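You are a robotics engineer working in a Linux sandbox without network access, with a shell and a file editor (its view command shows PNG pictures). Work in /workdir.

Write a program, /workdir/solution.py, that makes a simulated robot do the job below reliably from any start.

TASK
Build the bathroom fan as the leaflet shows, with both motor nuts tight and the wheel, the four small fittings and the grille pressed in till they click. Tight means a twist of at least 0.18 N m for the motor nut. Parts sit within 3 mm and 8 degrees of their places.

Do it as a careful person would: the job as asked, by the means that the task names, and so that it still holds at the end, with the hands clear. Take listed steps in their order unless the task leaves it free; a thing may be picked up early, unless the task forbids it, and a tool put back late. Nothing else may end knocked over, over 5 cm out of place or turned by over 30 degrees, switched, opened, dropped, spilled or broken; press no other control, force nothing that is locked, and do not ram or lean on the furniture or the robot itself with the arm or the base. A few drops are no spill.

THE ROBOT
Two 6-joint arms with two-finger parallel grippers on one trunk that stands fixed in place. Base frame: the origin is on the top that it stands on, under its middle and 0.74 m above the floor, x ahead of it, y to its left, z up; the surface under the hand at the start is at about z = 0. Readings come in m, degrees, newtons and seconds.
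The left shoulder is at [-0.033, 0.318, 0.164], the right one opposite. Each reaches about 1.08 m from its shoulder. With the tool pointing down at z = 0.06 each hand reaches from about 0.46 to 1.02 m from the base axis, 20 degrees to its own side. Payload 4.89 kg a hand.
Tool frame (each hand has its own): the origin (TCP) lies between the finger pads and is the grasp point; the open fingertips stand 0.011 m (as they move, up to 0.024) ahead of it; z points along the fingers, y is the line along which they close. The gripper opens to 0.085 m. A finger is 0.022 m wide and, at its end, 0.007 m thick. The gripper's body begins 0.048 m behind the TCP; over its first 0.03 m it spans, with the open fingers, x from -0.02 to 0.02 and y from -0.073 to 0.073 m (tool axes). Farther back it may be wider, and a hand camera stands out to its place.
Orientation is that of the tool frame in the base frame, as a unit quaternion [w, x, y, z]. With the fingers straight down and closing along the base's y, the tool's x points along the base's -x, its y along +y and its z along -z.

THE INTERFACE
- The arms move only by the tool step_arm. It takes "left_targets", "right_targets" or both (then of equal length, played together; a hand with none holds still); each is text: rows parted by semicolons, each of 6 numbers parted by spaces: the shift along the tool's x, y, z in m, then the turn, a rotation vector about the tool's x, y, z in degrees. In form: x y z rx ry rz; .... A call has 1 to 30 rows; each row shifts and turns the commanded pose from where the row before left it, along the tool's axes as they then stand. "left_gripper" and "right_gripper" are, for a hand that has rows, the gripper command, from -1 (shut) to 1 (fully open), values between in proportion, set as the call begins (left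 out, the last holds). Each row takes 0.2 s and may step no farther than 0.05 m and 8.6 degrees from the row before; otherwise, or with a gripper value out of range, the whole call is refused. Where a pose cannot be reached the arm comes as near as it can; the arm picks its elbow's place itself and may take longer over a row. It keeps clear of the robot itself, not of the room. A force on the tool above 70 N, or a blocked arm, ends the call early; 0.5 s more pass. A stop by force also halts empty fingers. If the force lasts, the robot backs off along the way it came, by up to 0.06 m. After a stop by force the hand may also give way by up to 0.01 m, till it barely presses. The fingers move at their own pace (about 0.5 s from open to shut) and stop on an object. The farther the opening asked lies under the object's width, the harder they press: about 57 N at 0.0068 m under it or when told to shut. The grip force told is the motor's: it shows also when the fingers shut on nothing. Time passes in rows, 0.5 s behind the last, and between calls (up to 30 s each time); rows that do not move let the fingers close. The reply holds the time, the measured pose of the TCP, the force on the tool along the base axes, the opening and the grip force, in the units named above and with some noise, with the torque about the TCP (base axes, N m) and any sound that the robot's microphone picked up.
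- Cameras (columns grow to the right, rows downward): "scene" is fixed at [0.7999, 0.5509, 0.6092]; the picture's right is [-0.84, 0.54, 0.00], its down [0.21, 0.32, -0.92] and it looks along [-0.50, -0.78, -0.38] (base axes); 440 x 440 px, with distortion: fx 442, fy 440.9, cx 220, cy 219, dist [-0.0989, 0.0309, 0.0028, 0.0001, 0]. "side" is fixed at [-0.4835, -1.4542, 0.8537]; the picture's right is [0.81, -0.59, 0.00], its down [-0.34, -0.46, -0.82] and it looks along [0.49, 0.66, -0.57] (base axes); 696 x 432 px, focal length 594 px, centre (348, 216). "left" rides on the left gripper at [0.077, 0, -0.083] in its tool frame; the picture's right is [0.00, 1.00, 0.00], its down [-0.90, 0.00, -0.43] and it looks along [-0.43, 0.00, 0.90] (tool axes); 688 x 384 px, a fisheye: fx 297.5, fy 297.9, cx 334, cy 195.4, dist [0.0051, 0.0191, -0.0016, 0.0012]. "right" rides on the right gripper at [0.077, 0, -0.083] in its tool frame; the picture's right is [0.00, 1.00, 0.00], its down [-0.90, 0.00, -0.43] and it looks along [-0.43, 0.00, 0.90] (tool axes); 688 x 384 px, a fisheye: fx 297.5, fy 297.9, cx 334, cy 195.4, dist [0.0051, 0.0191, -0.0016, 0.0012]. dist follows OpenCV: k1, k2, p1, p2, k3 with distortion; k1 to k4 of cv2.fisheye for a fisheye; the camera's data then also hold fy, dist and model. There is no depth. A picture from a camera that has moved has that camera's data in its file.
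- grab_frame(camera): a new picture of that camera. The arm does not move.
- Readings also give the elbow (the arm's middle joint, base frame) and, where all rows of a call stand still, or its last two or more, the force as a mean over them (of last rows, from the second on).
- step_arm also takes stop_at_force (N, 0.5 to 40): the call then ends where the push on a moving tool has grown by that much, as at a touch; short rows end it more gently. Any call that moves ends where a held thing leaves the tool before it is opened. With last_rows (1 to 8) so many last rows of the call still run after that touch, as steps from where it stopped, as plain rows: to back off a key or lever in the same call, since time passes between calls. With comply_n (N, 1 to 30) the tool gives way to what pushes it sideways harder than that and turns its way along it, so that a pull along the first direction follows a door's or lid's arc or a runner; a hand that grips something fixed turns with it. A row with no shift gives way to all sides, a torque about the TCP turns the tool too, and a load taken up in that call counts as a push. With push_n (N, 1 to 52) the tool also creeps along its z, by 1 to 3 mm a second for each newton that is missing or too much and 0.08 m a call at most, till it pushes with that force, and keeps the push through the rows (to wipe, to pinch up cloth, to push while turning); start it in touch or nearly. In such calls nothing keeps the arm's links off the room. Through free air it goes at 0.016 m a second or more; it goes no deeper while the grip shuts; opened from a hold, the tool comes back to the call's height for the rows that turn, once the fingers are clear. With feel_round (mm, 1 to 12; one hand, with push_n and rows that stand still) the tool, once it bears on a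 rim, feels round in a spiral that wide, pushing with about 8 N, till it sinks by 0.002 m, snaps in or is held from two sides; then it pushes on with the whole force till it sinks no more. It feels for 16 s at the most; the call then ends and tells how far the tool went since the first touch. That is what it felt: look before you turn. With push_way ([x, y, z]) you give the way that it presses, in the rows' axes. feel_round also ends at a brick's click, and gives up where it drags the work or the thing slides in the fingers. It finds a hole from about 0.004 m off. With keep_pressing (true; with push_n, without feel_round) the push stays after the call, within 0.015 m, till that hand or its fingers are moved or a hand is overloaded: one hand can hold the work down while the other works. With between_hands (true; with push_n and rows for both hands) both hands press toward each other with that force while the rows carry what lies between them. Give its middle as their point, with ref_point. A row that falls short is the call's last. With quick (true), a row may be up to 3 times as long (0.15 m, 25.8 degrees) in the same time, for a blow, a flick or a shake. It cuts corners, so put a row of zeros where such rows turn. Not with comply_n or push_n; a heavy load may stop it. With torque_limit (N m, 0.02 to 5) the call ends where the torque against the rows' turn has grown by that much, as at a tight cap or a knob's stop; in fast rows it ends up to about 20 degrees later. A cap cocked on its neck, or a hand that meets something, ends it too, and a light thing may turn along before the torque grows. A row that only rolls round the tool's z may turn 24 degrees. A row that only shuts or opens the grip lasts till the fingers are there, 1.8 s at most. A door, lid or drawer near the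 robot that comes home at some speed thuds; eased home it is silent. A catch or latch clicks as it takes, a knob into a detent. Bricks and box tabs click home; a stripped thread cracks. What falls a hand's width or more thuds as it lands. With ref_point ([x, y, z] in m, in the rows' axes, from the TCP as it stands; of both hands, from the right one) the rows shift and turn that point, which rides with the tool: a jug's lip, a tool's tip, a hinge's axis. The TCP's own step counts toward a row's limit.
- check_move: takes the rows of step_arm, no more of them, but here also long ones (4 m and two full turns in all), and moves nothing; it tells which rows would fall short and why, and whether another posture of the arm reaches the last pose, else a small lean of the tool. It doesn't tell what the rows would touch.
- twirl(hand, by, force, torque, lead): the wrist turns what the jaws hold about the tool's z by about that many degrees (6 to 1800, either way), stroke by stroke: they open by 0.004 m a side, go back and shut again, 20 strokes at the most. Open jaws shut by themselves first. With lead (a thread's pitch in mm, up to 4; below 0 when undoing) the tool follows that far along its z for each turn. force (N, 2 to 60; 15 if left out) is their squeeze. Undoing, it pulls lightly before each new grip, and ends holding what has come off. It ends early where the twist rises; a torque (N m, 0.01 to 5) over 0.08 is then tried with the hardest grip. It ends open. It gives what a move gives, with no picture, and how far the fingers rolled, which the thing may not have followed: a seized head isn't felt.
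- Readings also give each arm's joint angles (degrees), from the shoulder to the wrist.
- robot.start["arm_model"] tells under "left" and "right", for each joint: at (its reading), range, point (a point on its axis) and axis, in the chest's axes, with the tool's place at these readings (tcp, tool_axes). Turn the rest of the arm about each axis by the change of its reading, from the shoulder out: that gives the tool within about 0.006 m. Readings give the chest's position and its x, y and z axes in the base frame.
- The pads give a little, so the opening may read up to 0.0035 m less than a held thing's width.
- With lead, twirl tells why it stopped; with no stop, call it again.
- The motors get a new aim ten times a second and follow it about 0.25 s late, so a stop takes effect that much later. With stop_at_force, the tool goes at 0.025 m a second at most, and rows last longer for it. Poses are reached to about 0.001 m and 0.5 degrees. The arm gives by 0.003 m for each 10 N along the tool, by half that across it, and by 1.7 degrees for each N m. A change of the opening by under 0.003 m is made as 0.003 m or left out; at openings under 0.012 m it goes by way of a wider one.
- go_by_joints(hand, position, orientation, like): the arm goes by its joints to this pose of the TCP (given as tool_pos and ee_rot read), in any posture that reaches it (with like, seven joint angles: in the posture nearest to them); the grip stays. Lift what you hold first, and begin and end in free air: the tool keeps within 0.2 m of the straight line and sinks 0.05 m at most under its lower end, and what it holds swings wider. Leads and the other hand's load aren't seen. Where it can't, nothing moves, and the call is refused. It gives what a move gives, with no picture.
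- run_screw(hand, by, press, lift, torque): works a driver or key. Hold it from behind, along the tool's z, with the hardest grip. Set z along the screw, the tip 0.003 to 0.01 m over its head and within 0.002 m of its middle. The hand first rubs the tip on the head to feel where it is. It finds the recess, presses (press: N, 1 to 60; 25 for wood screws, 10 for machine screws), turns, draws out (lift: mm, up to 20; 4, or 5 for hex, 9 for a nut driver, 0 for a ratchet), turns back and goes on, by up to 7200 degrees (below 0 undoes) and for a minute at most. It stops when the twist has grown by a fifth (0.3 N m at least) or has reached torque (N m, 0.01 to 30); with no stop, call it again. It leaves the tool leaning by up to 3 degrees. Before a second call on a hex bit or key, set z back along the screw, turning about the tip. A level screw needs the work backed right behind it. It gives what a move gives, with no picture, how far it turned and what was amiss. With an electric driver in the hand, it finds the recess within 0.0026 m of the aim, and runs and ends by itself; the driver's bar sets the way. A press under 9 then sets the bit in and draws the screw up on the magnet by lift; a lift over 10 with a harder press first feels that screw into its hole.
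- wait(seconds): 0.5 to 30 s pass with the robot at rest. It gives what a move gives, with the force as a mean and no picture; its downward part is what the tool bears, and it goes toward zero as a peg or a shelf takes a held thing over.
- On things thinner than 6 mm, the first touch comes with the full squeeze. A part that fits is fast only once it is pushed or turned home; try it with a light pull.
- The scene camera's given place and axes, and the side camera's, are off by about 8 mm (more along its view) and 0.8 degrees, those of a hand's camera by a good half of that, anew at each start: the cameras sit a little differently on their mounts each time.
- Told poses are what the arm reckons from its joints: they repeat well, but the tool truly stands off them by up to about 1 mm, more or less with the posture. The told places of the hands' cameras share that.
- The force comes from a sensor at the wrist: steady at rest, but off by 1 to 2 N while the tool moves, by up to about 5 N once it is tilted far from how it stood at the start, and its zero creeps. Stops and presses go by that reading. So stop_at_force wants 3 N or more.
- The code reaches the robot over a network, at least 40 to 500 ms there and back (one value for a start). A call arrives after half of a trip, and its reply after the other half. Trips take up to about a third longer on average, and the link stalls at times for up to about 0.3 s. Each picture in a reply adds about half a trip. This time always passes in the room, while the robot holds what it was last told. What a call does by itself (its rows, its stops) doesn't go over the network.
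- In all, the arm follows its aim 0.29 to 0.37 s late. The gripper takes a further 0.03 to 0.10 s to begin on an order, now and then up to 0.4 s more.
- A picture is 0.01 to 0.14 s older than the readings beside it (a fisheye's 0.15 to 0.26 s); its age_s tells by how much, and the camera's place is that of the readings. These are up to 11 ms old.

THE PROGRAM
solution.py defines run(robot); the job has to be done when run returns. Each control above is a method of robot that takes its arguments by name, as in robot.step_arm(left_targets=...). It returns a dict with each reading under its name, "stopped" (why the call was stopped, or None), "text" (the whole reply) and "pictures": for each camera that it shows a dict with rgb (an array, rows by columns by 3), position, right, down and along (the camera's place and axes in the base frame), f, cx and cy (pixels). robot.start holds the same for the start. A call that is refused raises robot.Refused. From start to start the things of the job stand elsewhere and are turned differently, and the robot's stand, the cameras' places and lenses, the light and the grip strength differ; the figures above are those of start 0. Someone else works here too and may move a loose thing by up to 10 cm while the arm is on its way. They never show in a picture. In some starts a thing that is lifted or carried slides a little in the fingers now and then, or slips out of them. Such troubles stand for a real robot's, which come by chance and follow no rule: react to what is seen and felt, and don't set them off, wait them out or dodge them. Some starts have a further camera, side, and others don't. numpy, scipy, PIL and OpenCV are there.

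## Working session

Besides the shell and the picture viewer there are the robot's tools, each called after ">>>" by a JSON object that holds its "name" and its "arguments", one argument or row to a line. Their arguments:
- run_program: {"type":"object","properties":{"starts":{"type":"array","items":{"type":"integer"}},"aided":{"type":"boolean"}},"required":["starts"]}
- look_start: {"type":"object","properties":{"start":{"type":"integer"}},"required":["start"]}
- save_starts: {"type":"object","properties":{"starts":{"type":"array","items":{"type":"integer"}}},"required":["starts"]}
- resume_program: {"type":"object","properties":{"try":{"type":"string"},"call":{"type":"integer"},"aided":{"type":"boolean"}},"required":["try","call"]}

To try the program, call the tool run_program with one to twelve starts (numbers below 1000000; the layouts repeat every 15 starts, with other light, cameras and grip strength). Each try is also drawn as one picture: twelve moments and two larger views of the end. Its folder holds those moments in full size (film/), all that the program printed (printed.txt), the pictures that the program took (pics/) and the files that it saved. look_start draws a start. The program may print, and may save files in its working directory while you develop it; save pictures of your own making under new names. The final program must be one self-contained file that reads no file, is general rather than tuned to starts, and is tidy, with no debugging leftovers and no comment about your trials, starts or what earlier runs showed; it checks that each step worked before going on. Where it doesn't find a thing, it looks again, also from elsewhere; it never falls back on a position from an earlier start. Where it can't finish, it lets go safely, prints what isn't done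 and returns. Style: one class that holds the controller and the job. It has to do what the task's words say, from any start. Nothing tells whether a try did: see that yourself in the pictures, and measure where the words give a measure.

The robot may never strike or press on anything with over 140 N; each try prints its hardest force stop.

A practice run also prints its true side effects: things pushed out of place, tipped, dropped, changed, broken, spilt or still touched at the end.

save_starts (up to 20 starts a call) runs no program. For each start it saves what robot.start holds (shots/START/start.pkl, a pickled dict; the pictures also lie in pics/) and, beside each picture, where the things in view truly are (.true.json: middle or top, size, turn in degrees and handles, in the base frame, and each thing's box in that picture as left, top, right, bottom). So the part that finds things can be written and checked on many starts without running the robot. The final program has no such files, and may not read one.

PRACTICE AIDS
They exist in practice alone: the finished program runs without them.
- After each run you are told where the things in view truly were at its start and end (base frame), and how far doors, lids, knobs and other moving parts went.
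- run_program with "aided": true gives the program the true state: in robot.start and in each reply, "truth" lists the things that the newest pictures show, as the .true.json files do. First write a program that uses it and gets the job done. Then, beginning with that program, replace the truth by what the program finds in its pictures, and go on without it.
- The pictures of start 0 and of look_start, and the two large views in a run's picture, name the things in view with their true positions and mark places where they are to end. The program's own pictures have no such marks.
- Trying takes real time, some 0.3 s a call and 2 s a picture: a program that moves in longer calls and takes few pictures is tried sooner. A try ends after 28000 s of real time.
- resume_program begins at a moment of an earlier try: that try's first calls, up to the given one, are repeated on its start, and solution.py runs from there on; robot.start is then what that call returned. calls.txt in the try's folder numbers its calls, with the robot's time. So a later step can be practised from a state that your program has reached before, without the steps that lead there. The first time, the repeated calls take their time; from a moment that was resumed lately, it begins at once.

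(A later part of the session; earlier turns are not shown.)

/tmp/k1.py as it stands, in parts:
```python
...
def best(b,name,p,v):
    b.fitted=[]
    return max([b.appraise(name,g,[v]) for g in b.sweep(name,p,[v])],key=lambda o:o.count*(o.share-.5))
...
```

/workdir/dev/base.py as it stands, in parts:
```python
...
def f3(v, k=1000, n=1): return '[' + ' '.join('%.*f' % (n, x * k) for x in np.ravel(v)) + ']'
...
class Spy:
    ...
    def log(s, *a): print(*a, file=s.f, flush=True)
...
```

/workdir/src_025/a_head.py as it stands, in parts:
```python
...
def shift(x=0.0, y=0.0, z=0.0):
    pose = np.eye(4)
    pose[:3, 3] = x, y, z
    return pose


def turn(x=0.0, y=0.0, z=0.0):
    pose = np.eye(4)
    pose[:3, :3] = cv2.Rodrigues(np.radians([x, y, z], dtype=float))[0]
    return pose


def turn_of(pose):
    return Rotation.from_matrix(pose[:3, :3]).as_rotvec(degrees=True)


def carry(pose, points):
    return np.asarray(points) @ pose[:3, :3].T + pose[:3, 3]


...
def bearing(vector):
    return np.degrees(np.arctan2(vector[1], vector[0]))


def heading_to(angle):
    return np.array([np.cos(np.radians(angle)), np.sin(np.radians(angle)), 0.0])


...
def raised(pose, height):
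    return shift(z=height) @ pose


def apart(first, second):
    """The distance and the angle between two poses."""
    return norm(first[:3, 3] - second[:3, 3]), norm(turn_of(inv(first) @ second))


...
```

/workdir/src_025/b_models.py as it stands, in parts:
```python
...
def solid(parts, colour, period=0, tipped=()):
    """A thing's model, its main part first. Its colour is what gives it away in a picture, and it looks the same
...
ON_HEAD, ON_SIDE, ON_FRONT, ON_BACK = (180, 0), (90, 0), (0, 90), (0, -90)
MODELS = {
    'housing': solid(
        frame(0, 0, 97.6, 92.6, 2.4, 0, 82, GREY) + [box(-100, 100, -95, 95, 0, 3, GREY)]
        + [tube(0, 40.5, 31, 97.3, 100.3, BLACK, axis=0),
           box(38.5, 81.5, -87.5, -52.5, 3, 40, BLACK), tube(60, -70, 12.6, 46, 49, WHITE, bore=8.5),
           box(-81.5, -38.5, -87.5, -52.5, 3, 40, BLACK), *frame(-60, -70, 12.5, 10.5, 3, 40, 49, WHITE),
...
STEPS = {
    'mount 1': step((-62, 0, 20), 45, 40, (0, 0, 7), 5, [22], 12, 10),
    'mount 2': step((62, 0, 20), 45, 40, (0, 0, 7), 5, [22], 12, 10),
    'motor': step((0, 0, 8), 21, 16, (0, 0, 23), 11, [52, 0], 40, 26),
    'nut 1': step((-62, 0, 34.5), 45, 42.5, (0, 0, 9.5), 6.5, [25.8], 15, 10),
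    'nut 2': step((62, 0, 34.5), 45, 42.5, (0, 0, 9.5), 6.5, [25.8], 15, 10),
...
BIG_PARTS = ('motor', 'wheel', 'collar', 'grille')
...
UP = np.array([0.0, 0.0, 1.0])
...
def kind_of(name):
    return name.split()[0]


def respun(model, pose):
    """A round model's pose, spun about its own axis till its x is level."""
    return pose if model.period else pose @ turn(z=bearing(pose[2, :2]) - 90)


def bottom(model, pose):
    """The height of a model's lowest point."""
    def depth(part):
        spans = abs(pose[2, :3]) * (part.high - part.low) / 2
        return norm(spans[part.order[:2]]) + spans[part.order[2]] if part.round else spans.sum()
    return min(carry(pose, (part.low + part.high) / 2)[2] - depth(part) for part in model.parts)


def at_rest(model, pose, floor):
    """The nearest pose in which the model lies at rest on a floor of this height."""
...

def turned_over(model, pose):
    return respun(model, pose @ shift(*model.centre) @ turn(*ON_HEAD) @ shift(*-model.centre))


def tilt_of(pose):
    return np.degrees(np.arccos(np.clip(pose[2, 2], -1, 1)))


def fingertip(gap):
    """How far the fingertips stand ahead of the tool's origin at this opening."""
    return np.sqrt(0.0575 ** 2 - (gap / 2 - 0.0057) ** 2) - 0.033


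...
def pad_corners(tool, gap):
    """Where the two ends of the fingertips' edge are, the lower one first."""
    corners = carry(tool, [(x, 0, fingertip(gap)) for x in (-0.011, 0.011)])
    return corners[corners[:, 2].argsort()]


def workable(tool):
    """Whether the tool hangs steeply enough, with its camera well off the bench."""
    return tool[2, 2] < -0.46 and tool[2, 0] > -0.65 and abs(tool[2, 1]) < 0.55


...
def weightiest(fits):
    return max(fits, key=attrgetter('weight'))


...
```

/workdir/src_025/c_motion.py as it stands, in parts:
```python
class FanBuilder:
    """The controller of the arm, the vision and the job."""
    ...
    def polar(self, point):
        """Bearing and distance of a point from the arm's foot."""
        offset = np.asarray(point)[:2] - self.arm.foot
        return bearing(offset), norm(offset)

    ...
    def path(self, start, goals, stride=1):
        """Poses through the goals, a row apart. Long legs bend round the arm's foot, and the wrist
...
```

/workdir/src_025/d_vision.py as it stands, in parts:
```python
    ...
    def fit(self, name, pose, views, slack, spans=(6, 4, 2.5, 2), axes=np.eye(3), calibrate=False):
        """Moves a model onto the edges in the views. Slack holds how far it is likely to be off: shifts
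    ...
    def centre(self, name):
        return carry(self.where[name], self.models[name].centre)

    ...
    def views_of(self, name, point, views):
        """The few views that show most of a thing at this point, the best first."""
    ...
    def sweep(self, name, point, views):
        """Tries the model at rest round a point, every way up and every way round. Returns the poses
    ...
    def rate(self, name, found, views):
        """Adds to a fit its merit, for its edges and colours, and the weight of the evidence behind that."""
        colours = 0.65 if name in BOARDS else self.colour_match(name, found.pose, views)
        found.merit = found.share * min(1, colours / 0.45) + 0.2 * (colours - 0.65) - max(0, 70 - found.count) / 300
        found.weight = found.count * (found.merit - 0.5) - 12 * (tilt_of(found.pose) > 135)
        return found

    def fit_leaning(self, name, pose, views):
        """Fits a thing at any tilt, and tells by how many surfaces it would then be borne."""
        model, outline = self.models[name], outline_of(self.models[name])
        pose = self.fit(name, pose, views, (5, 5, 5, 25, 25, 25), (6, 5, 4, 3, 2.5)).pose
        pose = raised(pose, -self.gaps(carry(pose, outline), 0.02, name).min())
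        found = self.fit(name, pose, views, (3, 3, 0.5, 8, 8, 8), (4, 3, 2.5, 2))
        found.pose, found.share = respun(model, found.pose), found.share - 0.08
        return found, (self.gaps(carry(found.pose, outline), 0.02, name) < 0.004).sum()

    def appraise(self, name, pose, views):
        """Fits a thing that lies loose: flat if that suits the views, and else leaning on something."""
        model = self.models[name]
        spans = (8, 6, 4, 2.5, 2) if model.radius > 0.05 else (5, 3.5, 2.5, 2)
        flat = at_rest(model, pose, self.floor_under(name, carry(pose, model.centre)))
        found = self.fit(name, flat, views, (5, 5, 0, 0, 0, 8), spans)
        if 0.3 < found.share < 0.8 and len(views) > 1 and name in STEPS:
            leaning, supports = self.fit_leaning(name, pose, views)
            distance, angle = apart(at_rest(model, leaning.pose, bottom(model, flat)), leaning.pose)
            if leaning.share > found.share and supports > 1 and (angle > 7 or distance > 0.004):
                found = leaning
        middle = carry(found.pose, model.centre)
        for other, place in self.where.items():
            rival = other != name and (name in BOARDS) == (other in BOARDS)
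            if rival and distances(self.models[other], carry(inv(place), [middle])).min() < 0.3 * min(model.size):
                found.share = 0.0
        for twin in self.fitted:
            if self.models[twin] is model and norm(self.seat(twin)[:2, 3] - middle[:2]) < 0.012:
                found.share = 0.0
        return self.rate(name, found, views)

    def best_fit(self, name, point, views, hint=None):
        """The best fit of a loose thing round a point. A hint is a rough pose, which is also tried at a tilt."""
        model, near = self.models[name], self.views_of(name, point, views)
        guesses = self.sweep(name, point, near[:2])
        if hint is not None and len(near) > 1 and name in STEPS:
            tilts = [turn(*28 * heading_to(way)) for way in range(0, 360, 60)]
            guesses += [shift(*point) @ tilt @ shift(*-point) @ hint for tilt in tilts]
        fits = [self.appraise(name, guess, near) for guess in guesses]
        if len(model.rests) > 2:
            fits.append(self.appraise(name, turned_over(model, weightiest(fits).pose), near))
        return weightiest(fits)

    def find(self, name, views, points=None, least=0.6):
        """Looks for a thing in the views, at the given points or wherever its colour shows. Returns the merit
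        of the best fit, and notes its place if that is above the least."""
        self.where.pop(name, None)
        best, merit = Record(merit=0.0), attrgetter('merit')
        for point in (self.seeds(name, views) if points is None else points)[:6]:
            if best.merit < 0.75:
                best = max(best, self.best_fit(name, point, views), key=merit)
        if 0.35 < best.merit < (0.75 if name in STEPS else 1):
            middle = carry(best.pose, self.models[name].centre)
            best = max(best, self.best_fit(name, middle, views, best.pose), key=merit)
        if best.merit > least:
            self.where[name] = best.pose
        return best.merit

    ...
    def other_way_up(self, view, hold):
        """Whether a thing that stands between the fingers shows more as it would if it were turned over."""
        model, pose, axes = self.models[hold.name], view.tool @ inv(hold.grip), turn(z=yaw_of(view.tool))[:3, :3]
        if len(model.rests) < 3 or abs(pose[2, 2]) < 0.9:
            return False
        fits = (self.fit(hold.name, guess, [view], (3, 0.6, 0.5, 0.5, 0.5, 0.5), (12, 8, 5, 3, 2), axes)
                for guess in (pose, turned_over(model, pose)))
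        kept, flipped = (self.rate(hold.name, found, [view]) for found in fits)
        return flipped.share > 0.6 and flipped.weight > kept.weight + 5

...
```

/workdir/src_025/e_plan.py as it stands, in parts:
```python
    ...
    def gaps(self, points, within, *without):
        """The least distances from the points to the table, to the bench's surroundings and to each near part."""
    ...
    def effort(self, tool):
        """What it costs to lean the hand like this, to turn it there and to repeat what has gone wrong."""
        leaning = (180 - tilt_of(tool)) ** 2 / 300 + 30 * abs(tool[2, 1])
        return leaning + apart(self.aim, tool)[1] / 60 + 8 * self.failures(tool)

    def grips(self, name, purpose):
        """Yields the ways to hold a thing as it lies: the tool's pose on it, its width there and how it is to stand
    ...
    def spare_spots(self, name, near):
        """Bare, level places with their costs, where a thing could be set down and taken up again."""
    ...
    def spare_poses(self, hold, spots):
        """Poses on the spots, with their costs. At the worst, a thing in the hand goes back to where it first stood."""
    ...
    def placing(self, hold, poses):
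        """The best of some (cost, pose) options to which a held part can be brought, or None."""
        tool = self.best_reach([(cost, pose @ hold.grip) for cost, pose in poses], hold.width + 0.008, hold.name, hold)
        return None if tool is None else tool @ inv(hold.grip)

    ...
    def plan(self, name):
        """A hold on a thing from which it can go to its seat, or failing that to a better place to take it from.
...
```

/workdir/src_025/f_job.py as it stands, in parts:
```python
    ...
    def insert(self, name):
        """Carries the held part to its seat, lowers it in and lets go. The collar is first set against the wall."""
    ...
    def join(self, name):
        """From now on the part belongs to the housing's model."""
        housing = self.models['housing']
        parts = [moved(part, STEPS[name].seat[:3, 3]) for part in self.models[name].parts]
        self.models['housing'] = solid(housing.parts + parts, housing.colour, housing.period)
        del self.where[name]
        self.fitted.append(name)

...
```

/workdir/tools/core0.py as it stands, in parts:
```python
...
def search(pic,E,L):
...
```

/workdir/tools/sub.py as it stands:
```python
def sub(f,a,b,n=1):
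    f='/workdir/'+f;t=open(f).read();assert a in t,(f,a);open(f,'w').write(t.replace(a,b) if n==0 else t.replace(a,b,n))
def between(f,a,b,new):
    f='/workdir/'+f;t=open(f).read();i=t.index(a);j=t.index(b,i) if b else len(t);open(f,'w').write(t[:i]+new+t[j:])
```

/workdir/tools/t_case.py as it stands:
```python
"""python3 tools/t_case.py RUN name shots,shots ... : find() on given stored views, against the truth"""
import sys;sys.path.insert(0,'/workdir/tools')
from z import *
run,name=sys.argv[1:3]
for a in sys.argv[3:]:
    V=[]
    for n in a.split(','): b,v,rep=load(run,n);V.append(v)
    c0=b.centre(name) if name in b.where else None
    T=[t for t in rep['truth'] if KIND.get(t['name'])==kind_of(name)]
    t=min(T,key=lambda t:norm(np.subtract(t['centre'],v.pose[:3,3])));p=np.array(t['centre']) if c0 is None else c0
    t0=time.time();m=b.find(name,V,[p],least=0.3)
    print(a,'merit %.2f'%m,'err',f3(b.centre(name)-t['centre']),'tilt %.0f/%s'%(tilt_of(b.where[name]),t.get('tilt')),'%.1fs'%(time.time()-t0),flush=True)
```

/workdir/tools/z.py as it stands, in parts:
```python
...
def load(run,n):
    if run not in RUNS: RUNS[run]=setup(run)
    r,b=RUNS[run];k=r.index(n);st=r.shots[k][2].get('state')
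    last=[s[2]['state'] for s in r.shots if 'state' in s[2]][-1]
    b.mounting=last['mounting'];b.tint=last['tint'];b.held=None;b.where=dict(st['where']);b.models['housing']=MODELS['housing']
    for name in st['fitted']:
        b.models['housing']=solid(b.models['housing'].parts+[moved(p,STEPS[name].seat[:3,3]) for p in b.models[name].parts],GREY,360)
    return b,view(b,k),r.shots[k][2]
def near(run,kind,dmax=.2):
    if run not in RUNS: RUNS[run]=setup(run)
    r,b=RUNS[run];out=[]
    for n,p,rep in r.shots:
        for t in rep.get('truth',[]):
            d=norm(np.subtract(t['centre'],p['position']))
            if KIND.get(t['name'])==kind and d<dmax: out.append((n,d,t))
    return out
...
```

```bash
cd /workdir && cat > /tmp/t6.py <<'E'
import sys;sys.path.insert(0,'/workdir/tools')
from z import *
run,name='025_start48','nut 2';m=MODELS['nut']
for a,c,tl in (('312',(187.8,-252.2,12.2),90),('312,316',(187.8,-252.2,12.2),90),('312,316,320',(187.8,-252.2,12.2),90),('215,218',(192.3,-252,14.2),135),('222,226,230',(192.3,-252,14.2),135),('258,262',(192.3,-252,14.2),135),('258,262,266',(192.3,-252,14.2),135)):
    V=[]
    for n in a.split(','): b,v,rep=load(run,n);V.append(v)
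    p=shift(*np.array(c)/1000)@turn(y=tl)@shift(*-m.centre)
    f=b.appraise(name,p,V);s='%s true-start: merit %.2f w %.0f cnt %d tilt %.0f'%(a,f.merit,f.weight,f.count,tilt_of(f.pose))+f3(carry(f.pose,m.centre))
    f=b.best_fit(name,np.array(c)/1000,V);print(s,'| best: merit %.2f w %.0f cnt %d tilt %.0f'%(f.merit,f.weight,f.count,tilt_of(f.pose)),f3(carry(f.pose,m.centre)))
    if a=='312,316':
        for g in b.sweep(name,np.array(c)/1000,V): print('    ',f3(carry(g,m.centre)),f3(g[:3,2],1,2))
E
python3 /tmp/t6.py
```

```text
312 true-start: merit 0.82 w 34 cnt 106 tilt 90[189.0 -252.5 12.2] | best: merit 0.86 w 37 cnt 102 tilt 90 [192.7 -251.8 12.2]
312,316 true-start: merit 0.69 w 48 cnt 249 tilt 90[188.2 -252.7 12.2] | best: merit 0.74 w 51 cnt 211 tilt 90 [192.6 -252.7 12.2]
     [192.8 -252.2 12.2] [-1.00 0.00 0.00]
     [187.8 -252.2 12.2] [1.00 -0.00 0.00]
     [189.5 -252.2 7.6] [0.00 0.00 1.00]
     [189.5 -252.2 7.6] [0.00 -0.00 -1.00]
     [187.8 -247.2 12.2] [0.00 -1.00 0.00]
312,316,320 true-start: merit 0.78 w 94 cnt 334 tilt 90[188.0 -252.4 12.2] | best: merit 0.66 w 50 cnt 309 tilt 90 [191.5 -252.4 12.2]
215,218 true-start: merit 0.72 w 22 cnt 159 tilt 138[192.2 -252.7 13.4] | best: merit 0.67 w 30 cnt 173 tilt 15 [192.8 -252.3 10.4]
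222,226,230 true-start: merit 0.66 w 51 cnt 382 tilt 136[192.2 -251.8 13.9] | best: merit 0.48 w -7 cnt 271 tilt 0 [193.0 -253.1 7.6]
258,262 true-start: merit 0.65 w 26 cnt 257 tilt 136[192.1 -250.5 13.7] | best: merit 0.54 w 9 cnt 226 tilt 90 [193.2 -248.6 12.2]
258,262,266 true-start: merit 0.63 w 42 cnt 406 tilt 136[192.3 -251.0 13.6] | best: merit 0.57 w 20 cnt 283 tilt 0 [193.2 -250.7 7.6]
```

```bash
cd /workdir && python3 - <<'E'
import sys;sys.path.insert(0,'tools')
from sub import *
B,D,E='src/b_models.py','src/d_vision.py','src/e_plan.py'
sub(B,'''def turned_over(model, pose):
    return respun(model, pose @ shift(*model.centre) @ turn(*ON_HEAD) @ shift(*-model.centre))''',
'''def turned_over(model, pose):
    """The pose end for end, with the main part staying in its place."""
    middle = (model.parts[0].low + model.parts[0].high) / 2
    return respun(model, pose @ shift(*middle) @ turn(*ON_HEAD) @ shift(*-middle))''')
sub(D,"for guess in (pose, turned_over(model, pose)))","for guess in (pose, at_rest(model, turned_over(model, pose), bottom(model, pose))))")
sub(D,"(tilt_of(found.pose) > 135)","(tilt_of(found.pose) > 160)")
sub(D,'''        guesses = self.sweep(name, point, near[:2])
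''','''        guesses, two_ended = self.sweep(name, point, near[:2]), len(model.rests) > 2
''')
sub(D,'''            tilts = [turn(*28 * heading_to(way)) for way in range(0, 360, 60)]
            guesses += [shift(*point) @ tilt @ shift(*-point) @ hint for tilt in tilts]''',
'''            ends = [hint] + [turned_over(model, hint)] * two_ended
            guesses += [shift(*point) @ turn(*32 * heading_to(way)) @ shift(*-point) @ end
                        for way in range(0, 360, 60) for end in ends]''')
sub(D,'''        if len(model.rests) > 2:
            fits.append''','''        if two_ended:
            fits.append''')
E
python3 tools/t_case.py 025_start48 'nut 2' 215,218 222,226 222,226,230 251,254 258,262 258,262,266 305,308 312 312,316 312,316,320 348,351; sed -n 1,30p tools/bank.py; cat tools/t_drop.py
```

```text
215,218 merit 0.70 err [0.9 0.6 -3.7] tilt 15/134 3.1s
222,226 merit 0.63 err [0.6 1.4 0.3] tilt 136/134 3.0s
222,226,230 merit 0.53 err [1.6 -3.6 -1.8] tilt 90/134 4.1s
251,254 merit 0.79 err [0.3 0.3 -1.0] tilt 139/134 2.9s
258,262 merit 0.60 err [1.1 0.8 -0.4] tilt 46/134 3.1s
258,262,266 merit 0.58 err [1.2 1.3 -6.5] tilt 0/134 4.2s
305,308 merit 0.87 err [0.8 0.8 -0.8] tilt 90/90 0.7s
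312 merit 0.85 err [5.7 1.2 -0.8] tilt 90/90 0.3s
312,316 merit 0.75 err [5.6 0.3 -0.8] tilt 90/90 0.9s
312,316,320 merit 0.78 err [1.0 0.6 -0.8] tilt 90/90 1.2s
348,351 merit 0.83 err [1.3 0.3 -0.8] tilt 90/90 1.0s
"""bank of close views of loose parts with truth: python3 tools/bank.py RUNGLOB.. -> /workdir/bank/<kind>.pkl"""
import sys;sys.path.insert(0,'/workdir/tools')
from z import *
import os
os.makedirs('/workdir/bank',exist_ok=True)
def bank(kind): return pickle.load(open(f'/workdir/bank/{kind}.pkl','rb'))
class Nobody:
    def check_move(s,**k): return {'text':''}
def restore(item,b=[]):
    if not b: b.append(setup('023_start14')[1])
    b=b[0];r=b.robot;r.shots=[item['shot']];st=item['shot'][2]['state']
    b.eye=st['eye'];b.mounting=item['mounting'];b.tint=item['tint'];b.held=None;b.where=dict(item['where']);b.fitted=list(st['fitted']);b.models['housing']=MODELS['housing']
    for name in st['fitted']: b.models['housing']=solid(b.models['housing'].parts+[moved(p,STEPS[name].seat[:3,3]) for p in b.models[name].parts],GREY,360)
    return b,view(b,0)
if __name__=='__main__':
    out={}
    for d in sorted(sum([glob.glob(f'/workdir/runs/{g}') for g in sys.argv[1:]],[])):
        shots=pickle.load(open(d+'/shots.pkl','rb'));states=[s[2]['state'] for s in shots if 'state' in s[2]]
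        if not states: continue
        last=states[-1];full=next((s['where'] for s in states if len(s['where'])>6),{});seen={}
        for n,p,rep in shots:
            if 'state' not in rep: continue
            for t in rep.get('truth',[]):
                k=KIND.get(t['name']);dv=np.subtract(t['centre'],p['position'])
                if k in (None,'board','housing','grille') or norm(dv)>(.24 if k in('collar','motor','wheel') else .21) or unit(dv)@p['along']<.88: continue
                if t['centre'][2]>(.055 if k=='collar' else .045 if k=='motor' else .025): continue
                if any(norm(np.subtract(t['centre'],h['centre'])[:2])<.13 for h in rep['truth'] if h['name']=='fan housing') and k!='collar': continue
                key=(k,tuple(np.round(np.array(t['centre'])*100)),round(t.get('tilt',0)/30))
                if any(unit(dv)@s>.97 for s in seen.setdefault(key,[])) or len(seen[key])>3: continue
                seen[key].append(unit(dv));w=rep['state']['where'] if len(rep['state']['where'])>3 else full
"""planner-only drop test: python3 tools/t_drop.py seed count [names]"""
import sys;sys.path.insert(0,'/workdir/tools')
from off import *
import json
rng=np.random.default_rng(int(sys.argv[1]));names=sys.argv[3:] or list(STEPS)
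class Rb:
    def __init__(s,n): s.start=pickle.load(open(f'/workdir/shots/{n}/start.pkl','rb'))
    def check_move(s,**k): return {'text':''}
def layout(n):
    b=FanBuilder(Rb(n));T=[]
    for f in glob.glob(f'/workdir/shots/{n}/pics/*.true.json'):
        d=json.load(open(f));d=d['things'] if isinstance(d,dict) else d
        for t in d:
            if t['name'] in KIND and not any(o['name']==t['name'] and norm(np.subtract(o['centre'],t['centre']))<.008 for o in T): T.append(t)
    for t in T:
        k=KIND[t['name']];m=MODELS[k];name=next(n for n in b.models if kind_of(n)==k and n not in b.where)
        b.where[name]=shift(*t['centre'])@turn(z=t['yaw'])@turn(x=t.get('tilt',0))@shift(*-m.centre)
    b.where['housing']=b.where['housing']@shift(-.0000)
    if 'board 2' not in b.where: b.where['board 2']=shift(.35,-.3)@turn(z=-90)
    b.aim=hanging((.33,-.7,.2),0);b.reading['right_joint angles']=np.insert(b.posture(b.aim),2,0)
    return b
for trial in range(int(sys.argv[2])):
    n=int(rng.integers(15));name=names[trial%len(names)];b=layout(n);m=b.models[name]
    if any(k not in b.where for k in STEPS): continue
    for k in STEPS:
        if k==name: break
        b.join(k)
    a,z=b.centre(name),b.seat(name)[:3,3];b.where.pop(name);out=wireframe(m,m.centre,.003)[0]
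    for _ in range(200):
        p=a+rng.random()*(z-a)+rng.normal(0,.025,3);k=int(rng.integers(len(m.rests)));p[2]=.07 if norm((p-b.where['housing'][:3,3])[:2])<.08 and rng.random()<.3 else .02
        P=at_rest(m,shift(*p)@turn(z=rng.random()*360)@m.rests[k]@shift(*-m.centre),b.floor_under(name,p))
        if b.gaps(carry(P,out),.02).min()>-.0003 and p[0]<.5: break
    else: continue
    b.where[name]=P;loc=carry(inv(b.where['housing']),p);inside=abs(loc[0])<.1 and abs(loc[1])<.095;seq=[];t0=time.time()
    try:
        for _ in range(5):
            h=b.plan(name);seq.append('%.0f/w%.0f/l%.0f'%(tilt_of(b.where[name]),h.width*1000,180-tilt_of(h.tool)))
            if h.direct: break
            b.held=h;del b.where[name];Q=b.placing(h,b.spare_poses(h,b.spare_spots(name,h.tool[:3,3]*(1,1,0))));b.held=None
            if Q is None: raise RuntimeError('no room to set down')
            b.where[name]=respun(m,Q)
        else: raise RuntimeError('loop')
        res='ok'
    except RuntimeError as e: res='FAIL '+str(e)
    print(res,'|',name,'L%d'%n,'IN' if inside else 'out',f3(loc[:2],1000,0),'z%.0f'%(1000*bottom(m,P)),'tilt %.0f'%tilt_of(P),'r%.2f'%b.polar(p)[1],seq,'%.0fs'%(time.time()-t0),flush=True)
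```

```bash
cd /workdir && cp src/d_vision.py /tmp/d_before.py && python3 - <<'E'
import sys;sys.path.insert(0,'tools')
from sub import *
D='src/d_vision.py'
between(D,'        pose = self.fit(name, pose, views, (5, 5, 5, 25, 25, 25)','        found.pose, found.share = respun','''        for slack, spans in (((5, 5, 5, 25, 25, 25), (6, 5, 4, 3, 2.5)), ((3, 3, 0.5, 8, 8, 8), (4, 3, 2.5, 2))):
            found = self.fit(name, raised(pose, -self.gaps(carry(pose, outline), 0.02, name).min()), views, slack, spans)
            pose = found.pose
''')
sub(D,"if 0.3 < found.share < 0.8 and len(views) > 1 and name in STEPS:","if 0.3 * (apart(flat, pose)[1] < 7) < found.share < 0.8 and len(views) > 1 and name in STEPS:")
E
python3 tools/t_case.py 025_start48 'nut 2' 215,218 222,226 222,226,230 251,254 258,262 258,262,266
```

```text
215,218 merit 0.65 err [2.2 0.7 -1.8] tilt 90/134 2.9s
222,226 merit 0.62 err [0.6 1.4 0.3] tilt 136/134 3.4s
222,226,230 merit 0.53 err [1.6 -3.6 -1.8] tilt 90/134 4.0s
251,254 merit 0.78 err [0.3 0.3 -1.0] tilt 140/134 3.0s
258,262 merit 0.59 err [1.6 4.4 -1.8] tilt 90/134 3.1s
258,262,266 merit 0.58 err [1.2 1.3 -6.5] tilt 0/134 4.1s
```

```bash
cd /workdir && cat > /tmp/t7.py <<'E'
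import sys;sys.path.insert(0,'/workdir/tools')
from z import *
run,name='025_start48','nut 2';m=MODELS['nut']
for a in ('222,226,230','258,262,266'):
    V=[]
    for n in a.split(','): b,v,rep=load(run,n);V.append(v)
    of=FanBuilder.fit_leaning;out=[]
    def fl(name,pose,views):
        f,s=of(b,name,pose,views);out.append((f.share,'%3.0f -> %3.0f'%(tilt_of(pose),tilt_of(f.pose))+f3(pose[:3,2],1,1)+f3(f.pose[:3,2],1,1)+f3(carry(f.pose,m.centre))+' share %.2f sup %d'%(f.share,s)));return f,s
    b.fit_leaning=fl;b.find(name,V,[b.centre(name)],least=.3);print(a,len(out))
    for s,t in sorted(out)[::-1][:6]: print('  ',t)
    out=[];p=shift(.1923,-.252,.0142)@turn(y=135)@shift(*-m.centre);fl(name,p,V);print('  true',out[0][1])
E
python3 /tmp/t7.py
```

```text
222,226,230 24
    58 ->  35[0.0 0.8 0.5][0.1 0.6 0.8][193.1 -252.8 11.8] share 0.51 sup 3
   180 -> 173[0.0 -0.0 -1.0][0.1 0.1 -1.0][193.1 -252.8 12.6] share 0.47 sup 3
     0 ->  17[0.0 0.0 1.0][0.3 0.1 1.0][193.0 -252.6 12.4] share 0.47 sup 3
   180 -> 173[0.0 -0.0 -1.0][0.0 0.1 -1.0][193.1 -252.8 12.7] share 0.46 sup 3
    58 ->  53[-0.0 -0.8 0.5][-0.1 -0.8 0.6][193.6 -252.1 18.7] share 0.46 sup 1
   122 -> 130[0.0 0.8 -0.5][0.1 0.8 -0.6][193.4 -254.4 19.8] share 0.45 sup 1
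  true 135 -> 137[0.7 0.0 -0.7][0.7 -0.0 -0.7][192.2 -251.8 13.9] share 0.64 sup 2
258,262,266 24
    32 ->  42[-0.5 -0.3 0.8][-0.7 -0.1 0.7][194.5 -250.7 12.2] share 0.50 sup 2
    32 ->  32[0.5 0.3 0.8][0.4 0.4 0.9][193.1 -251.7 11.3] share 0.48 sup 3
    32 ->  28[0.5 -0.3 0.8][0.3 -0.3 0.9][192.6 -250.3 10.8] share 0.46 sup 3
    32 ->  33[0.0 -0.5 0.8][0.2 -0.5 0.8][193.0 -250.0 12.6] share 0.46 sup 3
    32 ->  42[-0.5 0.3 0.8][-0.6 0.4 0.7][194.8 -250.8 12.3] share 0.45 sup 3
    90 ->  96[0.0 -1.0 0.0][-0.1 -1.0 -0.1][193.8 -247.5 13.4] share 0.43 sup 3
  true 135 -> 136[0.7 0.0 -0.7][0.7 0.0 -0.7][192.3 -251.0 13.6] share 0.61 sup 2
```

```bash
cd /workdir && python3 - <<'E'
import sys;sys.path.insert(0,'tools')
from sub import *
D='src/d_vision.py'
between(D,'    def best_fit(','    def find(','''    def best_fit(self, name, point, views, tilted=False):
        """The best fit of a loose thing round a point. If asked, the likeliest poses are also tried at a tilt."""
        model, near = self.models[name], self.views_of(name, point, views)
        guesses = self.sweep(name, point, near[:2])
        if tilted and len(near) > 1 and name in STEPS:
            guesses += [shift(*point) @ turn(*35 * heading_to(way)) @ shift(*-point) @ guess
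                        for way in range(0, 360, 60) for guess in guesses[:2 if name in BIG_PARTS else None]]
        fits = [self.appraise(name, guess, near) for guess in guesses]
        if len(model.rests) > 2:
            fits.append(self.appraise(name, turned_over(model, weightiest(fits).pose), near))
        return weightiest(fits)

''')
sub(D,"self.best_fit(name, middle, views, best.pose)","self.best_fit(name, middle, views, tilted=True)")
E
python3 tools/t_case.py 025_start48 'nut 2' 215,218 222,226 222,226,230 251,254 258,262 258,262,266; ls -la bank
```

```text
215,218 merit 0.72 err [0.4 0.1 -0.8] tilt 138/134 4.6s
222,226 merit 0.72 err [0.4 0.6 -0.8] tilt 140/134 4.8s
222,226,230 merit 0.66 err [0.2 1.0 0.0] tilt 138/134 6.6s
251,254 merit 0.84 err [0.2 0.4 -0.4] tilt 137/134 4.0s
258,262 merit 0.61 err [1.1 0.8 0.0] tilt 45/134 4.7s
258,262,266 merit 0.61 err [0.3 1.0 -0.4] tilt 136/134 6.9s
total 391300
drwxr-xr-x  2 agent agent      4096 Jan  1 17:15 .
drwxr-xr-x 15 agent agent      4096 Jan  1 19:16 ..
-rw-r--r--  1 agent agent  57304711 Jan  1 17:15 capacitor.pkl
-rw-r--r--  1 agent agent  50944489 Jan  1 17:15 collar.pkl
-rw-r--r--  1 agent agent  17571561 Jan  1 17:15 gland.pkl
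-rw-r--r--  1 agent agent  23163822 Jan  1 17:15 motor.pkl
-rw-r--r--  1 agent agent  47014028 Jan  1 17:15 mount.pkl
-rw-r--r--  1 agent agent 103446416 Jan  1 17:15 nut.pkl
-rw-r--r--  1 agent agent  51752973 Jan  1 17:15 receptacle.pkl
-rw-r--r--  1 agent agent  27099863 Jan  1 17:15 sensor.pkl
-rw-r--r--  1 agent agent  22341572 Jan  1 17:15 wheel.pkl
```

```bash
cd /workdir && python3 - <<'E'
import sys;sys.path.insert(0,'tools')
from sub import *
E='src/e_plan.py'
between(E,'''        """Yields the ways to hold a thing''','''        model, job, pose''','''        """Yields the ways to hold a thing as it lies: the tool's pose on it, how far that is off its middle, its
        width there and how it is to stand next. The purpose is to take it to its 'seat', to 'stand' it more
        upright, or to lay it 'aside' as it is."""
''')
between(E,'''        flat = turn(*turn_of(at_rest''','''    def seat_poses''','''        offsets = [0] if purpose == 'seat' or name in BIG_PARTS else [0, -0.006, 0.006]
        flat = turn(*turn_of(at_rest(model, pose, 0)))
        for (side, bite, width), lean, offset in itertools.product(sides, leans, offsets):
            grip = side @ turn(y=180 + lean) @ shift(x=offset, z=bite - fingertip(width))
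            halfway = turn(y=-90 * np.sign(lean)) @ turn(z=-bearing(side[:3, 0]))
            stand = flat if purpose == 'aside' else halfway if tilt_of(pose) > 112 else turn()
            if workable(pose @ grip) and workable(stand @ grip):
                for rest in (stand, pose):
                    lack = bottom(model, rest) + 0.002 - pad_corners(rest @ grip, width)[0, 2]
                    grip = shift(*(max(lack, 0) * rest[2, :3])) @ grip
                yield grip, abs(offset), width, stand

    def holds(self, name, purpose):
        """The grips with their costs, each also taken a little higher up and with the fingers less widely open."""
        model, pose, direct, holds = self.models[name], self.where[name], purpose == 'seat', []
        body = model if name in BIG_PARTS else solid(model.parts[:1], model.colour)
        widest = carry(pose, body.corners if model.period else body.corners * UP)
        lifts = np.arange(0, 0.01 if direct or name in BIG_PARTS else 0.02, 0.003)
        for grip, offset, width, stand in self.grips(name, purpose):
            cost = self.effort(pose @ grip) + (180 - tilt_of(stand @ grip)) ** 2 / (10 if direct else 300)
            for lift, room in itertools.product(lifts, (0.012, 0.006)):
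                tool = raised(pose @ grip, lift)
                spare = fingertip(width) - carry(inv(tool), widest)[:, 2].min() - 0.003
                if spare > 0:
                    holds.append((cost + 1500 * lift + 800 * offset + 300 * (0.012 - room), Record(
                        name=name, tool=tool, grip=inv(pose) @ tool, width=width, opening=width + room, spare=spare,
                        way=-tool[:3, 2] if self.polar(tool[:3, 3])[1] < 0.2 else UP,
                        origin=pose, stand=stand, direct=direct, tried=False, firm=kind_of(name) != 'mount')))
        return holds

''')
E
cat > /tmp/t8.py <<'E'
import sys;sys.path.insert(0,'/workdir/tools')
from z import *
b,v,rep=load('025_start48','351');m=MODELS['nut'];name='nut 2'
b.robot.check_move=lambda **k:{'text':''}
for c,tl in (((191.3,-253.7,12.2),90),((192.3,-252,14.2),135),((191.3,-253.7,12.2),-90),((192.3,-252,13),-45)):
    b.where[name]=respun(m,shift(*np.array(c)/1000)@turn(y=tl)@shift(*-m.centre));t0=time.time()
    try:
        for _ in range(4):
            h=b.plan(name);print(tl,'tool',f3(h.tool[:3,3]),f3(h.tool[:3,2],1,2),'w %.0f spare %.1f'%(h.width*1000,h.spare*1000),'stand tilt %.0f'%tilt_of(h.stand),'centre in tool',f3(carry(inv(h.grip),m.centre)),'%.0fs'%(time.time()-t0))
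            if h.direct: break
            b.held=h;del b.where[name];Q=b.placing(h,b.spare_poses(h,b.spare_spots(name,h.tool[:3,3]*(1,1,0))));b.held=None;b.where[name]=respun(m,Q)
    except RuntimeError as e: print(tl,e)
E
python3 /tmp/t8.py
```

```text
90 tool [195.3 -253.7 36.6] [-0.42 -0.00 -0.91] w 26 spare 0.4 stand tilt 90 centre in tool [-6.7 0.0 23.8] 7s
90 tool [219.9 -96.0 25.9] [-0.77 -0.00 -0.64] w 26 spare 2.7 stand tilt 0 centre in tool [2.3 0.0 24.1] 9s
90 tool [260.0 -96.0 27.1] [0.00 -0.00 -1.00] w 26 spare 9.0 stand tilt 0 centre in tool [0.0 0.0 19.5] 11s
135 tool [203.3 -252.0 34.7] [-0.77 -0.00 -0.64] w 26 spare 0.1 stand tilt 90 centre in tool [-8.6 0.0 21.6] 5s
135 tool [218.9 -87.4 28.0] [-0.50 -0.29 -0.82] w 26 spare 2.5 stand tilt 0 centre in tool [-5.1 -0.0 22.8] 8s
135 tool [260.0 -88.0 27.1] [0.00 0.00 -1.00] w 26 spare 9.0 stand tilt 0 centre in tool [-0.0 0.0 19.5] 9s
-90 tool [189.7 -253.7 30.7] [-0.34 -0.00 -0.94] w 26 spare 5.6 stand tilt 90 centre in tool [-7.9 -0.0 16.9] 5s
-90 tool [210.0 -113.3 25.9] [-0.38 0.66 -0.64] w 26 spare 2.7 stand tilt 0 centre in tool [2.3 0.0 24.1] 8s
-90 tool [244.0 -92.0 27.1] [0.00 -0.00 -1.00] w 26 spare 9.0 stand tilt 0 centre in tool [0.0 -0.0 19.5] 9s
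-45 tool [188.5 -248.5 35.1] [-0.07 -0.20 -0.98] w 26 spare 3.8 stand tilt 0 centre in tool [-5.4 0.0 22.1] 5s
-45 tool [200.0 -96.0 27.1] [0.00 0.00 -1.00] w 26 spare 9.0 stand tilt 0 centre in tool [0.0 -0.0 19.5] 7s
```

```bash
cd /workdir && python3 - <<'E'
import sys;sys.path.insert(0,'tools')
from sub import *
E='src/e_plan.py'
sub(E,"[0, -0.006, 0.006]","[0, -0.0075, 0.0075]")
sub(E,'''            cost = self.effort(pose @ grip) + (180 - tilt_of(stand @ grip)) ** 2 / (10 if direct else 300)
''','''            cost = self.effort(pose @ grip) + 800 * offset + (180 - tilt_of(stand @ grip)) ** 2 / (10 if direct else 300)
''')
sub(E,"holds.append((cost + 1500 * lift + 800 * offset + 300 * (0.012 - room), Record(","holds.append((cost + 1500 * lift + 4000 * max(0, 0.0025 - spare) + 300 * (0.012 - room), Record(")
E
python3 /tmp/t8.py | grep -v "stand tilt 0"; export OMP_NUM_THREADS=1
N="gland receptacle sensor capacitor"
(timeout 500 python3 tools/t_drop.py 5 60 'nut 1' 'nut 2' 'mount 1' > /tmp/d1.txt 2>&1 & timeout 500 python3 tools/t_drop.py 6 60 $N > /tmp/d2.txt 2>&1; wait); for f in /tmp/d1.txt /tmp/d2.txt; do grep -c "^ok" $f; grep -v "^ok" $f; done
```

```text
90 tool [192.3 -253.7 34.3] [-0.34 -0.00 -0.94] w 26 spare 2.6 stand tilt 90 centre in tool [-6.6 0.0 21.1] 5s
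135 tool [197.6 -252.0 34.5] [-0.57 -0.00 -0.82] w 26 spare 2.1 stand tilt 90 centre in tool [-7.3 0.0 19.7] 2s
-90 tool [188.3 -253.7 31.3] [-0.34 -0.00 -0.94] w 26 spare 5.6 stand tilt 90 centre in tool [-9.4 -0.0 16.9] 4s
13
FAIL there is no room to take it | nut 1 L10 out [-118 57] z0 tilt 90 r0.18 [] 45s
FAIL there is no room to take it | mount 1 L4 IN [-71 35] z3 tilt 0 r0.38 [] 82s
FAIL there is no room to take it | nut 2 L3 IN [68 -21] z3 tilt 90 r0.38 [] 70s
FAIL there is no room to take it | nut 2 L9 IN [78 40] z3 tilt 90 r0.28 [] 43s
FAIL there is no room to take it | mount 1 L5 out [112 -14] z0 tilt 0 r0.24 [] 36s
FAIL there is no room to take it | mount 1 L9 IN [-77 32] z3 tilt 90 r0.34 [] 25s
FAIL there is no room to take it | nut 2 L2 IN [28 -31] z3 tilt 90 r0.33 [] 56s
33
FAIL there is no room to take it | gland L13 out [36 -109] z0 tilt 90 r0.39 [] 71s
FAIL there is no room to take it | receptacle L8 IN [-51 -34] z3 tilt 90 r0.40 [] 74s
FAIL there is no room to take it | receptacle L9 IN [-84 -27] z3 tilt 180 r0.39 [] 45s
FAIL there is no room to take it | capacitor L5 IN [-75 28] z3 tilt 90 r0.42 [] 126s
FAIL there is no room to take it | receptacle L12 IN [-18 73] z3 tilt 90 r0.36 [] 38s
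```

```bash
cd /workdir && cat > /tmp/sl.py <<'E'
import glob,re,numpy as np
n=0
for f in sorted(glob.glob('/workdir/runs/02[2-5]*/log.txt')):
    L=open(f).read().split('\n');H=None;step=''
    for i,l in enumerate(L):
        m=re.match(r'   >> housing \S+ \[(\S+) (\S+) \S+\] tilt \d+ yaw (\S+)',l)
        if m: H=list(map(float,m.groups()))
        if l.startswith('====='): step=' '.join(l.split()[1:-2])
        if 'left the tool' in l:
            t=int(re.search(r' t(\d+) ',l).group(1));row=re.search(r'R x(\d+).*stopped in row (\d+)',l)
            g=[k for k in range(i,0,-1) if "'stop_at_force': 12" in L[k]][0];t0=int(re.search(r' t(\d+) ',L[g]).group(1))
            def loc(s):
                p=np.array(list(map(float,s)))-H[:2];a=np.radians(H[2]);return '(%4.0f %4.0f)'%(p[0]*np.cos(a)+p[1]*np.sin(a),-p[0]*np.sin(a)+p[1]*np.cos(a))
            at=re.search(r'\[(\S+) (\S+) \S+\] yaw',l).groups();fr=re.search(r'\[(\S+) (\S+) \S+\] yaw',L[g]).groups()
            land=next((re.search(r'sought \S+ \[(\S+) (\S+) (\S+)\]',x) for x in L[i:i+60] if re.search(r'sought \S+ \[',x)),None)
            print(f.split('/')[3][:3],f.split('/')[3][9:],'%-10s'%step,'+%ds'%(t-t0),'row %s/%s'%row.groups()[::-1],loc(fr),loc(at),loc(land.groups()[:2]) if land else '?');n+=1
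print(n)
E
python3 /tmp/sl.py
```

```text
022 1 nut 1      +1s row 3/3 (-505  -36) (-505  -36) (-575  -39)
022 1 nut 2      +2s row 3/3 (-239  -78) (-244  -40) ( -80   -4)
022 13 grille     +25s row 1/1 ( -22  310) (  -5   -0) ?
022 14 nut 2      +2s row 3/3 (  16  161) (  16  161) (   1  194)
022 14 nut 2      +2s row 3/3 (  25  169) (  25  169) (  39  151)
022 14 grille     +26s row 1/1 (-145  261) (  -4   -0) ?
022 3 grille     +21s row 1/1 ( 167  257) (  -4    0) ?
022 4 motor      +2s row 3/3 ( -81  263) ( -82  263) ( -80  263)
022 4 grille     +25s row 1/1 ( -17 -291) (  -5    0) (  46   22)
022 6 grille     +25s row 1/1 ( 133 -275) (  -3    0) ?
023 1 nut 2      +1s row 3/3 (-526  -40) (-527  -41) (-500  -16)
023 1 capacitor  +3s row 4/12 ( 326  -80) ( 210   14) ( 285  -40)
023 1 collar     +4s row 6/6 ( 363   38) ( 130    0) ( 144   83)
023 10 grille     +24s row 1/1 ( -62  304) (  -4    0) ?
023 11 collar     +5s row 11/28 (-419  -85) (-156 -142) ( 196  -63)
023 12 grille     +26s row 1/1 (-174 -239) (  -4   -1) ?
023 14 wheel      +2s row 3/3 ( 235 -101) ( 235 -101) ( 237 -100)
023 17 capacitor  +2s row 3/3 ( 330  -26) ( 330  -26) ( 330  -27)
023 17 grille     +1s row 3/3 (-308   16) (-308   16) (-308   16)
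023 21 grille     +24s row 1/1 ( 132 -274) (  -3   -0) ?
023 5 wheel      +1s row 3/3 (-181  162) (-181  162) (-184  156)
023 5 grille     +25s row 1/1 ( 121 -270) (  -4    0) ?
023 9 grille     +22s row 1/1 ( 293   45) (  -4   -0) ?
024 31 motor      +1s row 3/3 ( 239  -59) ( 239  -59) ( 231  -62)
024 31 nut 1      +3s row 7/15 (-521   -4) (-331   79) (-349   77)
024 31 nut 2      +1s row 3/3 (-348 -111) (-341  -57) (-346  -68)
024 31 capacitor  +4s row 7/17 ( 394  -45) ( 374  -64) ( 378   -6)
024 32 grille     +21s row 1/1 (-304   13) (  -5    0) ?
024 33 grille     +23s row 1/1 ( 163  255) (  -4    0) ?
024 35 gland      +29s row 2/2 (  33 -331) (  55  -70) (  56  -68)
024 35 gland      +57s row 2/2 (  33 -331) (  55  -70) (  56  -68)
024 35 gland      +84s row 2/2 (  33 -331) (  55  -70) (  56  -71)
024 35 gland      +159s row 2/2 (  33 -331) (  55  -70) (  55  -70)
024 35 gland      +212s row 2/2 (  33 -331) (  55  -70) (  55  -70)
024 35 gland      +313s row 2/2 (  32 -331) (  55  -71) (  55  -71)
024 38 nut 1      +2s row 3/3 ( 541   76) ( 541   76) ( 540   76)
024 38 receptacle +4s row 9/12 (-225  203) (-138    9) (-177   59)
024 40 nut 2      +1s row 3/3 (-157  196) (-126  221) (-148  198)
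025 42 capacitor  +37s row 1/2 (  68  355) ( -65   72) ?
025 42 grille     +25s row 1/1 (-177 -234) (  -5    0) ?
025 44 mount 2    +46s row 1/1 (-302  410) (-364  156) ?
025 44 capacitor  +4s row 4/15 ( 255 -287) ( 217 -167) ( 245 -244)
025 45 nut 2      +2s row 3/3 (-204  -94) (-212  -56) (-204 -122)
025 45 gland      +3s row 4/10 ( 390 -225) ( 313 -154) ( 403 -191)
025 45 collar     +1s row 3/3 ( 390   63) ( 391   63) ( 409   22)
025 45 grille     +21s row 1/1 (-260   70) (  -4   -0) ?
025 47 grille     +21s row 1/1 (-303   10) (  -5   -0) ?
025 48 nut 2      +1s row 3/3 ( -25  392) (   9  417) (   8  375)
025 48 nut 2      +0s row 1/1 (  14  372) (  14  372) (   9  374)
025 48 nut 2      +1s row 3/3 (  15  371) (  15  371) (   5  375)
025 49 nut 2      +3s row 4/15 ( 110 -471) (  26 -379) (  82 -443)
025 52 capacitor  +4s row 6/12 ( 343  -92) ( 163   41) ( 262   -8)
025 52 capacitor  +4s row 7/12 ( 274  -91) (  93   41) ( 124    8)
025 52 capacitor  +32s row 2/2 ( 266  -78) ( -65   72) ?
54
```

```bash
cd /workdir && awk '/===== collar/{f=1} f' runs/025_start49/log.txt | grep -v "check every\| pic right" | cut -c1-215 | grep -B11 "does not find its way" ; echo; grep -B3 -A4 "left the tool" runs/025_start42/log.txt | grep -v "check every" | cut -c1-200 | head -8
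```

```text
   >> load 0.9472 [181.9 -548.2 161.0] tilt 5 yaw 167.7 slid [-0.9 -1.7 4.0] | err [0.9 0.8 -0.0] tilt 4 yaw 168.0
   >> housing 0.9141 [305.2 -576.9 41.0] tilt 0 yaw 167.5 | err [1.2 0.1 0.0] tilt 0 yaw 167.0
533 t936 R x2 {'stop_at_force': 7} [178.8 -548.2 168.2] yaw -192.4 z[-0.09 0.02 -1.00] F [-0.2 0.3 -0.2] Tz 0.01 g 7.9/45
   >> load 0.9183 [185.3 -549.3 109.9] tilt 0 yaw 167.6 slid [0.3 -1.4 0.1] | err [1.3 0.7 -0.1] tilt 0 yaw 168.0
   >> housing 0.8979 [304.8 -577.0 41.0] tilt 0 yaw 167.4 | err [0.8 0.0 0.0] tilt 0 yaw 167.0
535 t939 R x1 {'stop_at_force': 3} [185.0 -549.1 167.3] yaw -192.5 z[-0.10 0.02 -0.99] F [-3.0 0.8 0.1] Tz -0.09 g 7.9/45
536 t940 R x1  [184.7 -549.0 167.1] yaw -192.5 z[-0.09 0.02 -1.00] F [-1.5 0.4 -0.5] Tz -0.06 g 7.9/45
537 t942 R x2 {'stop_at_force': 5} [184.1 -549.6 138.0] yaw -192.5 z[-0.09 0.02 -1.00] F [-1.2 -1.2 -0.2] Tz -0.01 g 7.9/45 right hand out of reach, approached as far as the arm can: row 2 (row 2: the arm would meet
538 t943 R x4 {'push_n': 9, 'push_way': [0.0931, -0.0, 0.9957]} [184.1 -549.6 138.0] yaw -192.5 z[-0.09 0.02 -1.00] F [-1.2 -1.1 -0.4] Tz 0.00 g 7.9/45 right hand out of reach, approached as far as the arm can: row 
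539 t956 R x3 {'push_n': 20, 'push_way': [0.0931, -0.0, 0.9957], 'feel_round': 4} [184.4 -549.5 133.4] yaw -192.5 z[-0.09 0.02 -1.00] F [-1.1 -0.3 0.2] Tz -0.01 g 7.9/45 right hand out of reach, approached as far as
   >> left 0.02764 
   >> collar TROUBLE it does not find its way in 0 
--
626 t1083 R x3  [382.4 -299.6 161.1] yaw -0.2 z[0.00 0.00 -1.00] F [-0.3 0.0 -2.3] Tz 0.00 g 39.9/44
628 t1087 R x15  [306.9 -577.7 160.3] yaw -102.7 z[-0.00 0.00 -1.00] F [-0.1 0.1 -2.1] Tz 0.00 g 39.9/44
   >> load 0.6435 [307.9 -576.6 135.6] tilt 2 yaw -10.6 slid [0.9 0.2 2.5] | err [0.9 1.4 4.6] tilt 0 yaw 169.0
   >> load 0.7509 [307.4 -576.3 134.4] tilt 2 yaw -10.6 slid [1.1 -0.4 3.6] | err [0.4 1.7 3.4] tilt 0 yaw 169.0
630 t1090 R x1 {'stop_at_force': 7} [307.1 -577.5 130.3] yaw -104.7 z[-0.02 0.02 -1.00] F [0.2 -0.1 -1.7] Tz 0.01 g 39.9/44
   >> load 0.739 [307.9 -576.5 105.5] tilt 0 yaw -12.4 slid [0.6 -0.3 -0.2] | err [1.9 0.5 4.5] tilt 2 yaw 168.0
632 t1092 R x1  [307.0 -577.7 128.4] yaw -104.6 z[-0.01 0.03 -1.00] F [-0.1 0.0 -1.5] Tz 0.02 g 39.9/43
633 t1093 R x1 {'stop_at_force': 5} [308.1 -578.5 123.6] yaw -104.5 z[-0.01 0.03 -1.00] F [0.2 -0.4 -0.9] Tz 0.01 g 39.9/44 stopped in row 1 (right hand): TOUCH
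634 t1095 R x4 {'push_n': 9, 'push_way': [-0.0206, 0.0272, 0.9994]} [307.5 -578.0 122.4] yaw -104.5 z[-0.00 0.02 -1.00] F [0.5 0.0 6.8] Tz 0.03 g 39.9/44
635 t1112 R x3 {'push_n': 20, 'push_way': [-0.0206, 0.0272, 0.9994], 'feel_round': 4} [307.2 -576.7 122.3] yaw -104.5 z[-0.01 0.02 -1.00] F [2.3 -4.2 6.7] Tz -0.28 g 39.9/44 the right tool went since the first touch
   >> left 0.006345 
   >> grille TROUBLE it does not find its way in 0 

   >> touch -0.0003749 
538 t939 R x5 {'push_n': 20, 'push_way': [0.0, -0.0, 1.0]} [376.5 -629.2 100.1] yaw -69.9 z[-0.00 0.00 -1.00] F [-1.1 2.2 18.3] Tz -0.04 g 8.9/0
   >> pressed -0.001375 
539 t940 R x2  [375.7 -628.5 114.1] yaw -69.9 z[-0.00 0.00 -1.00] F [-0.3 0.0 -0.3] Tz -0.03 g 7.9/0 stopped in row 1 (right hand): the held thing left the tool; the commanded pose is now the measured
540 t941 R x1  [375.6 -628.4 145.6] yaw -69.9 z[-0.00 0.00 -1.00] F [-0.3 0.0 -0.7] Tz -0.04 g 7.9/0
===== collar cpu 139
--
607 t1045 R x5 {'push_n': 30, 'push_way': [0.0, 0.0, 1.0]} [298.0 -578.0 132.6] yaw -70.3 z[0.00 0.00 -1.00] F [-3.8 6.9 30.0] Tz -0.01 g 26.8/4
```

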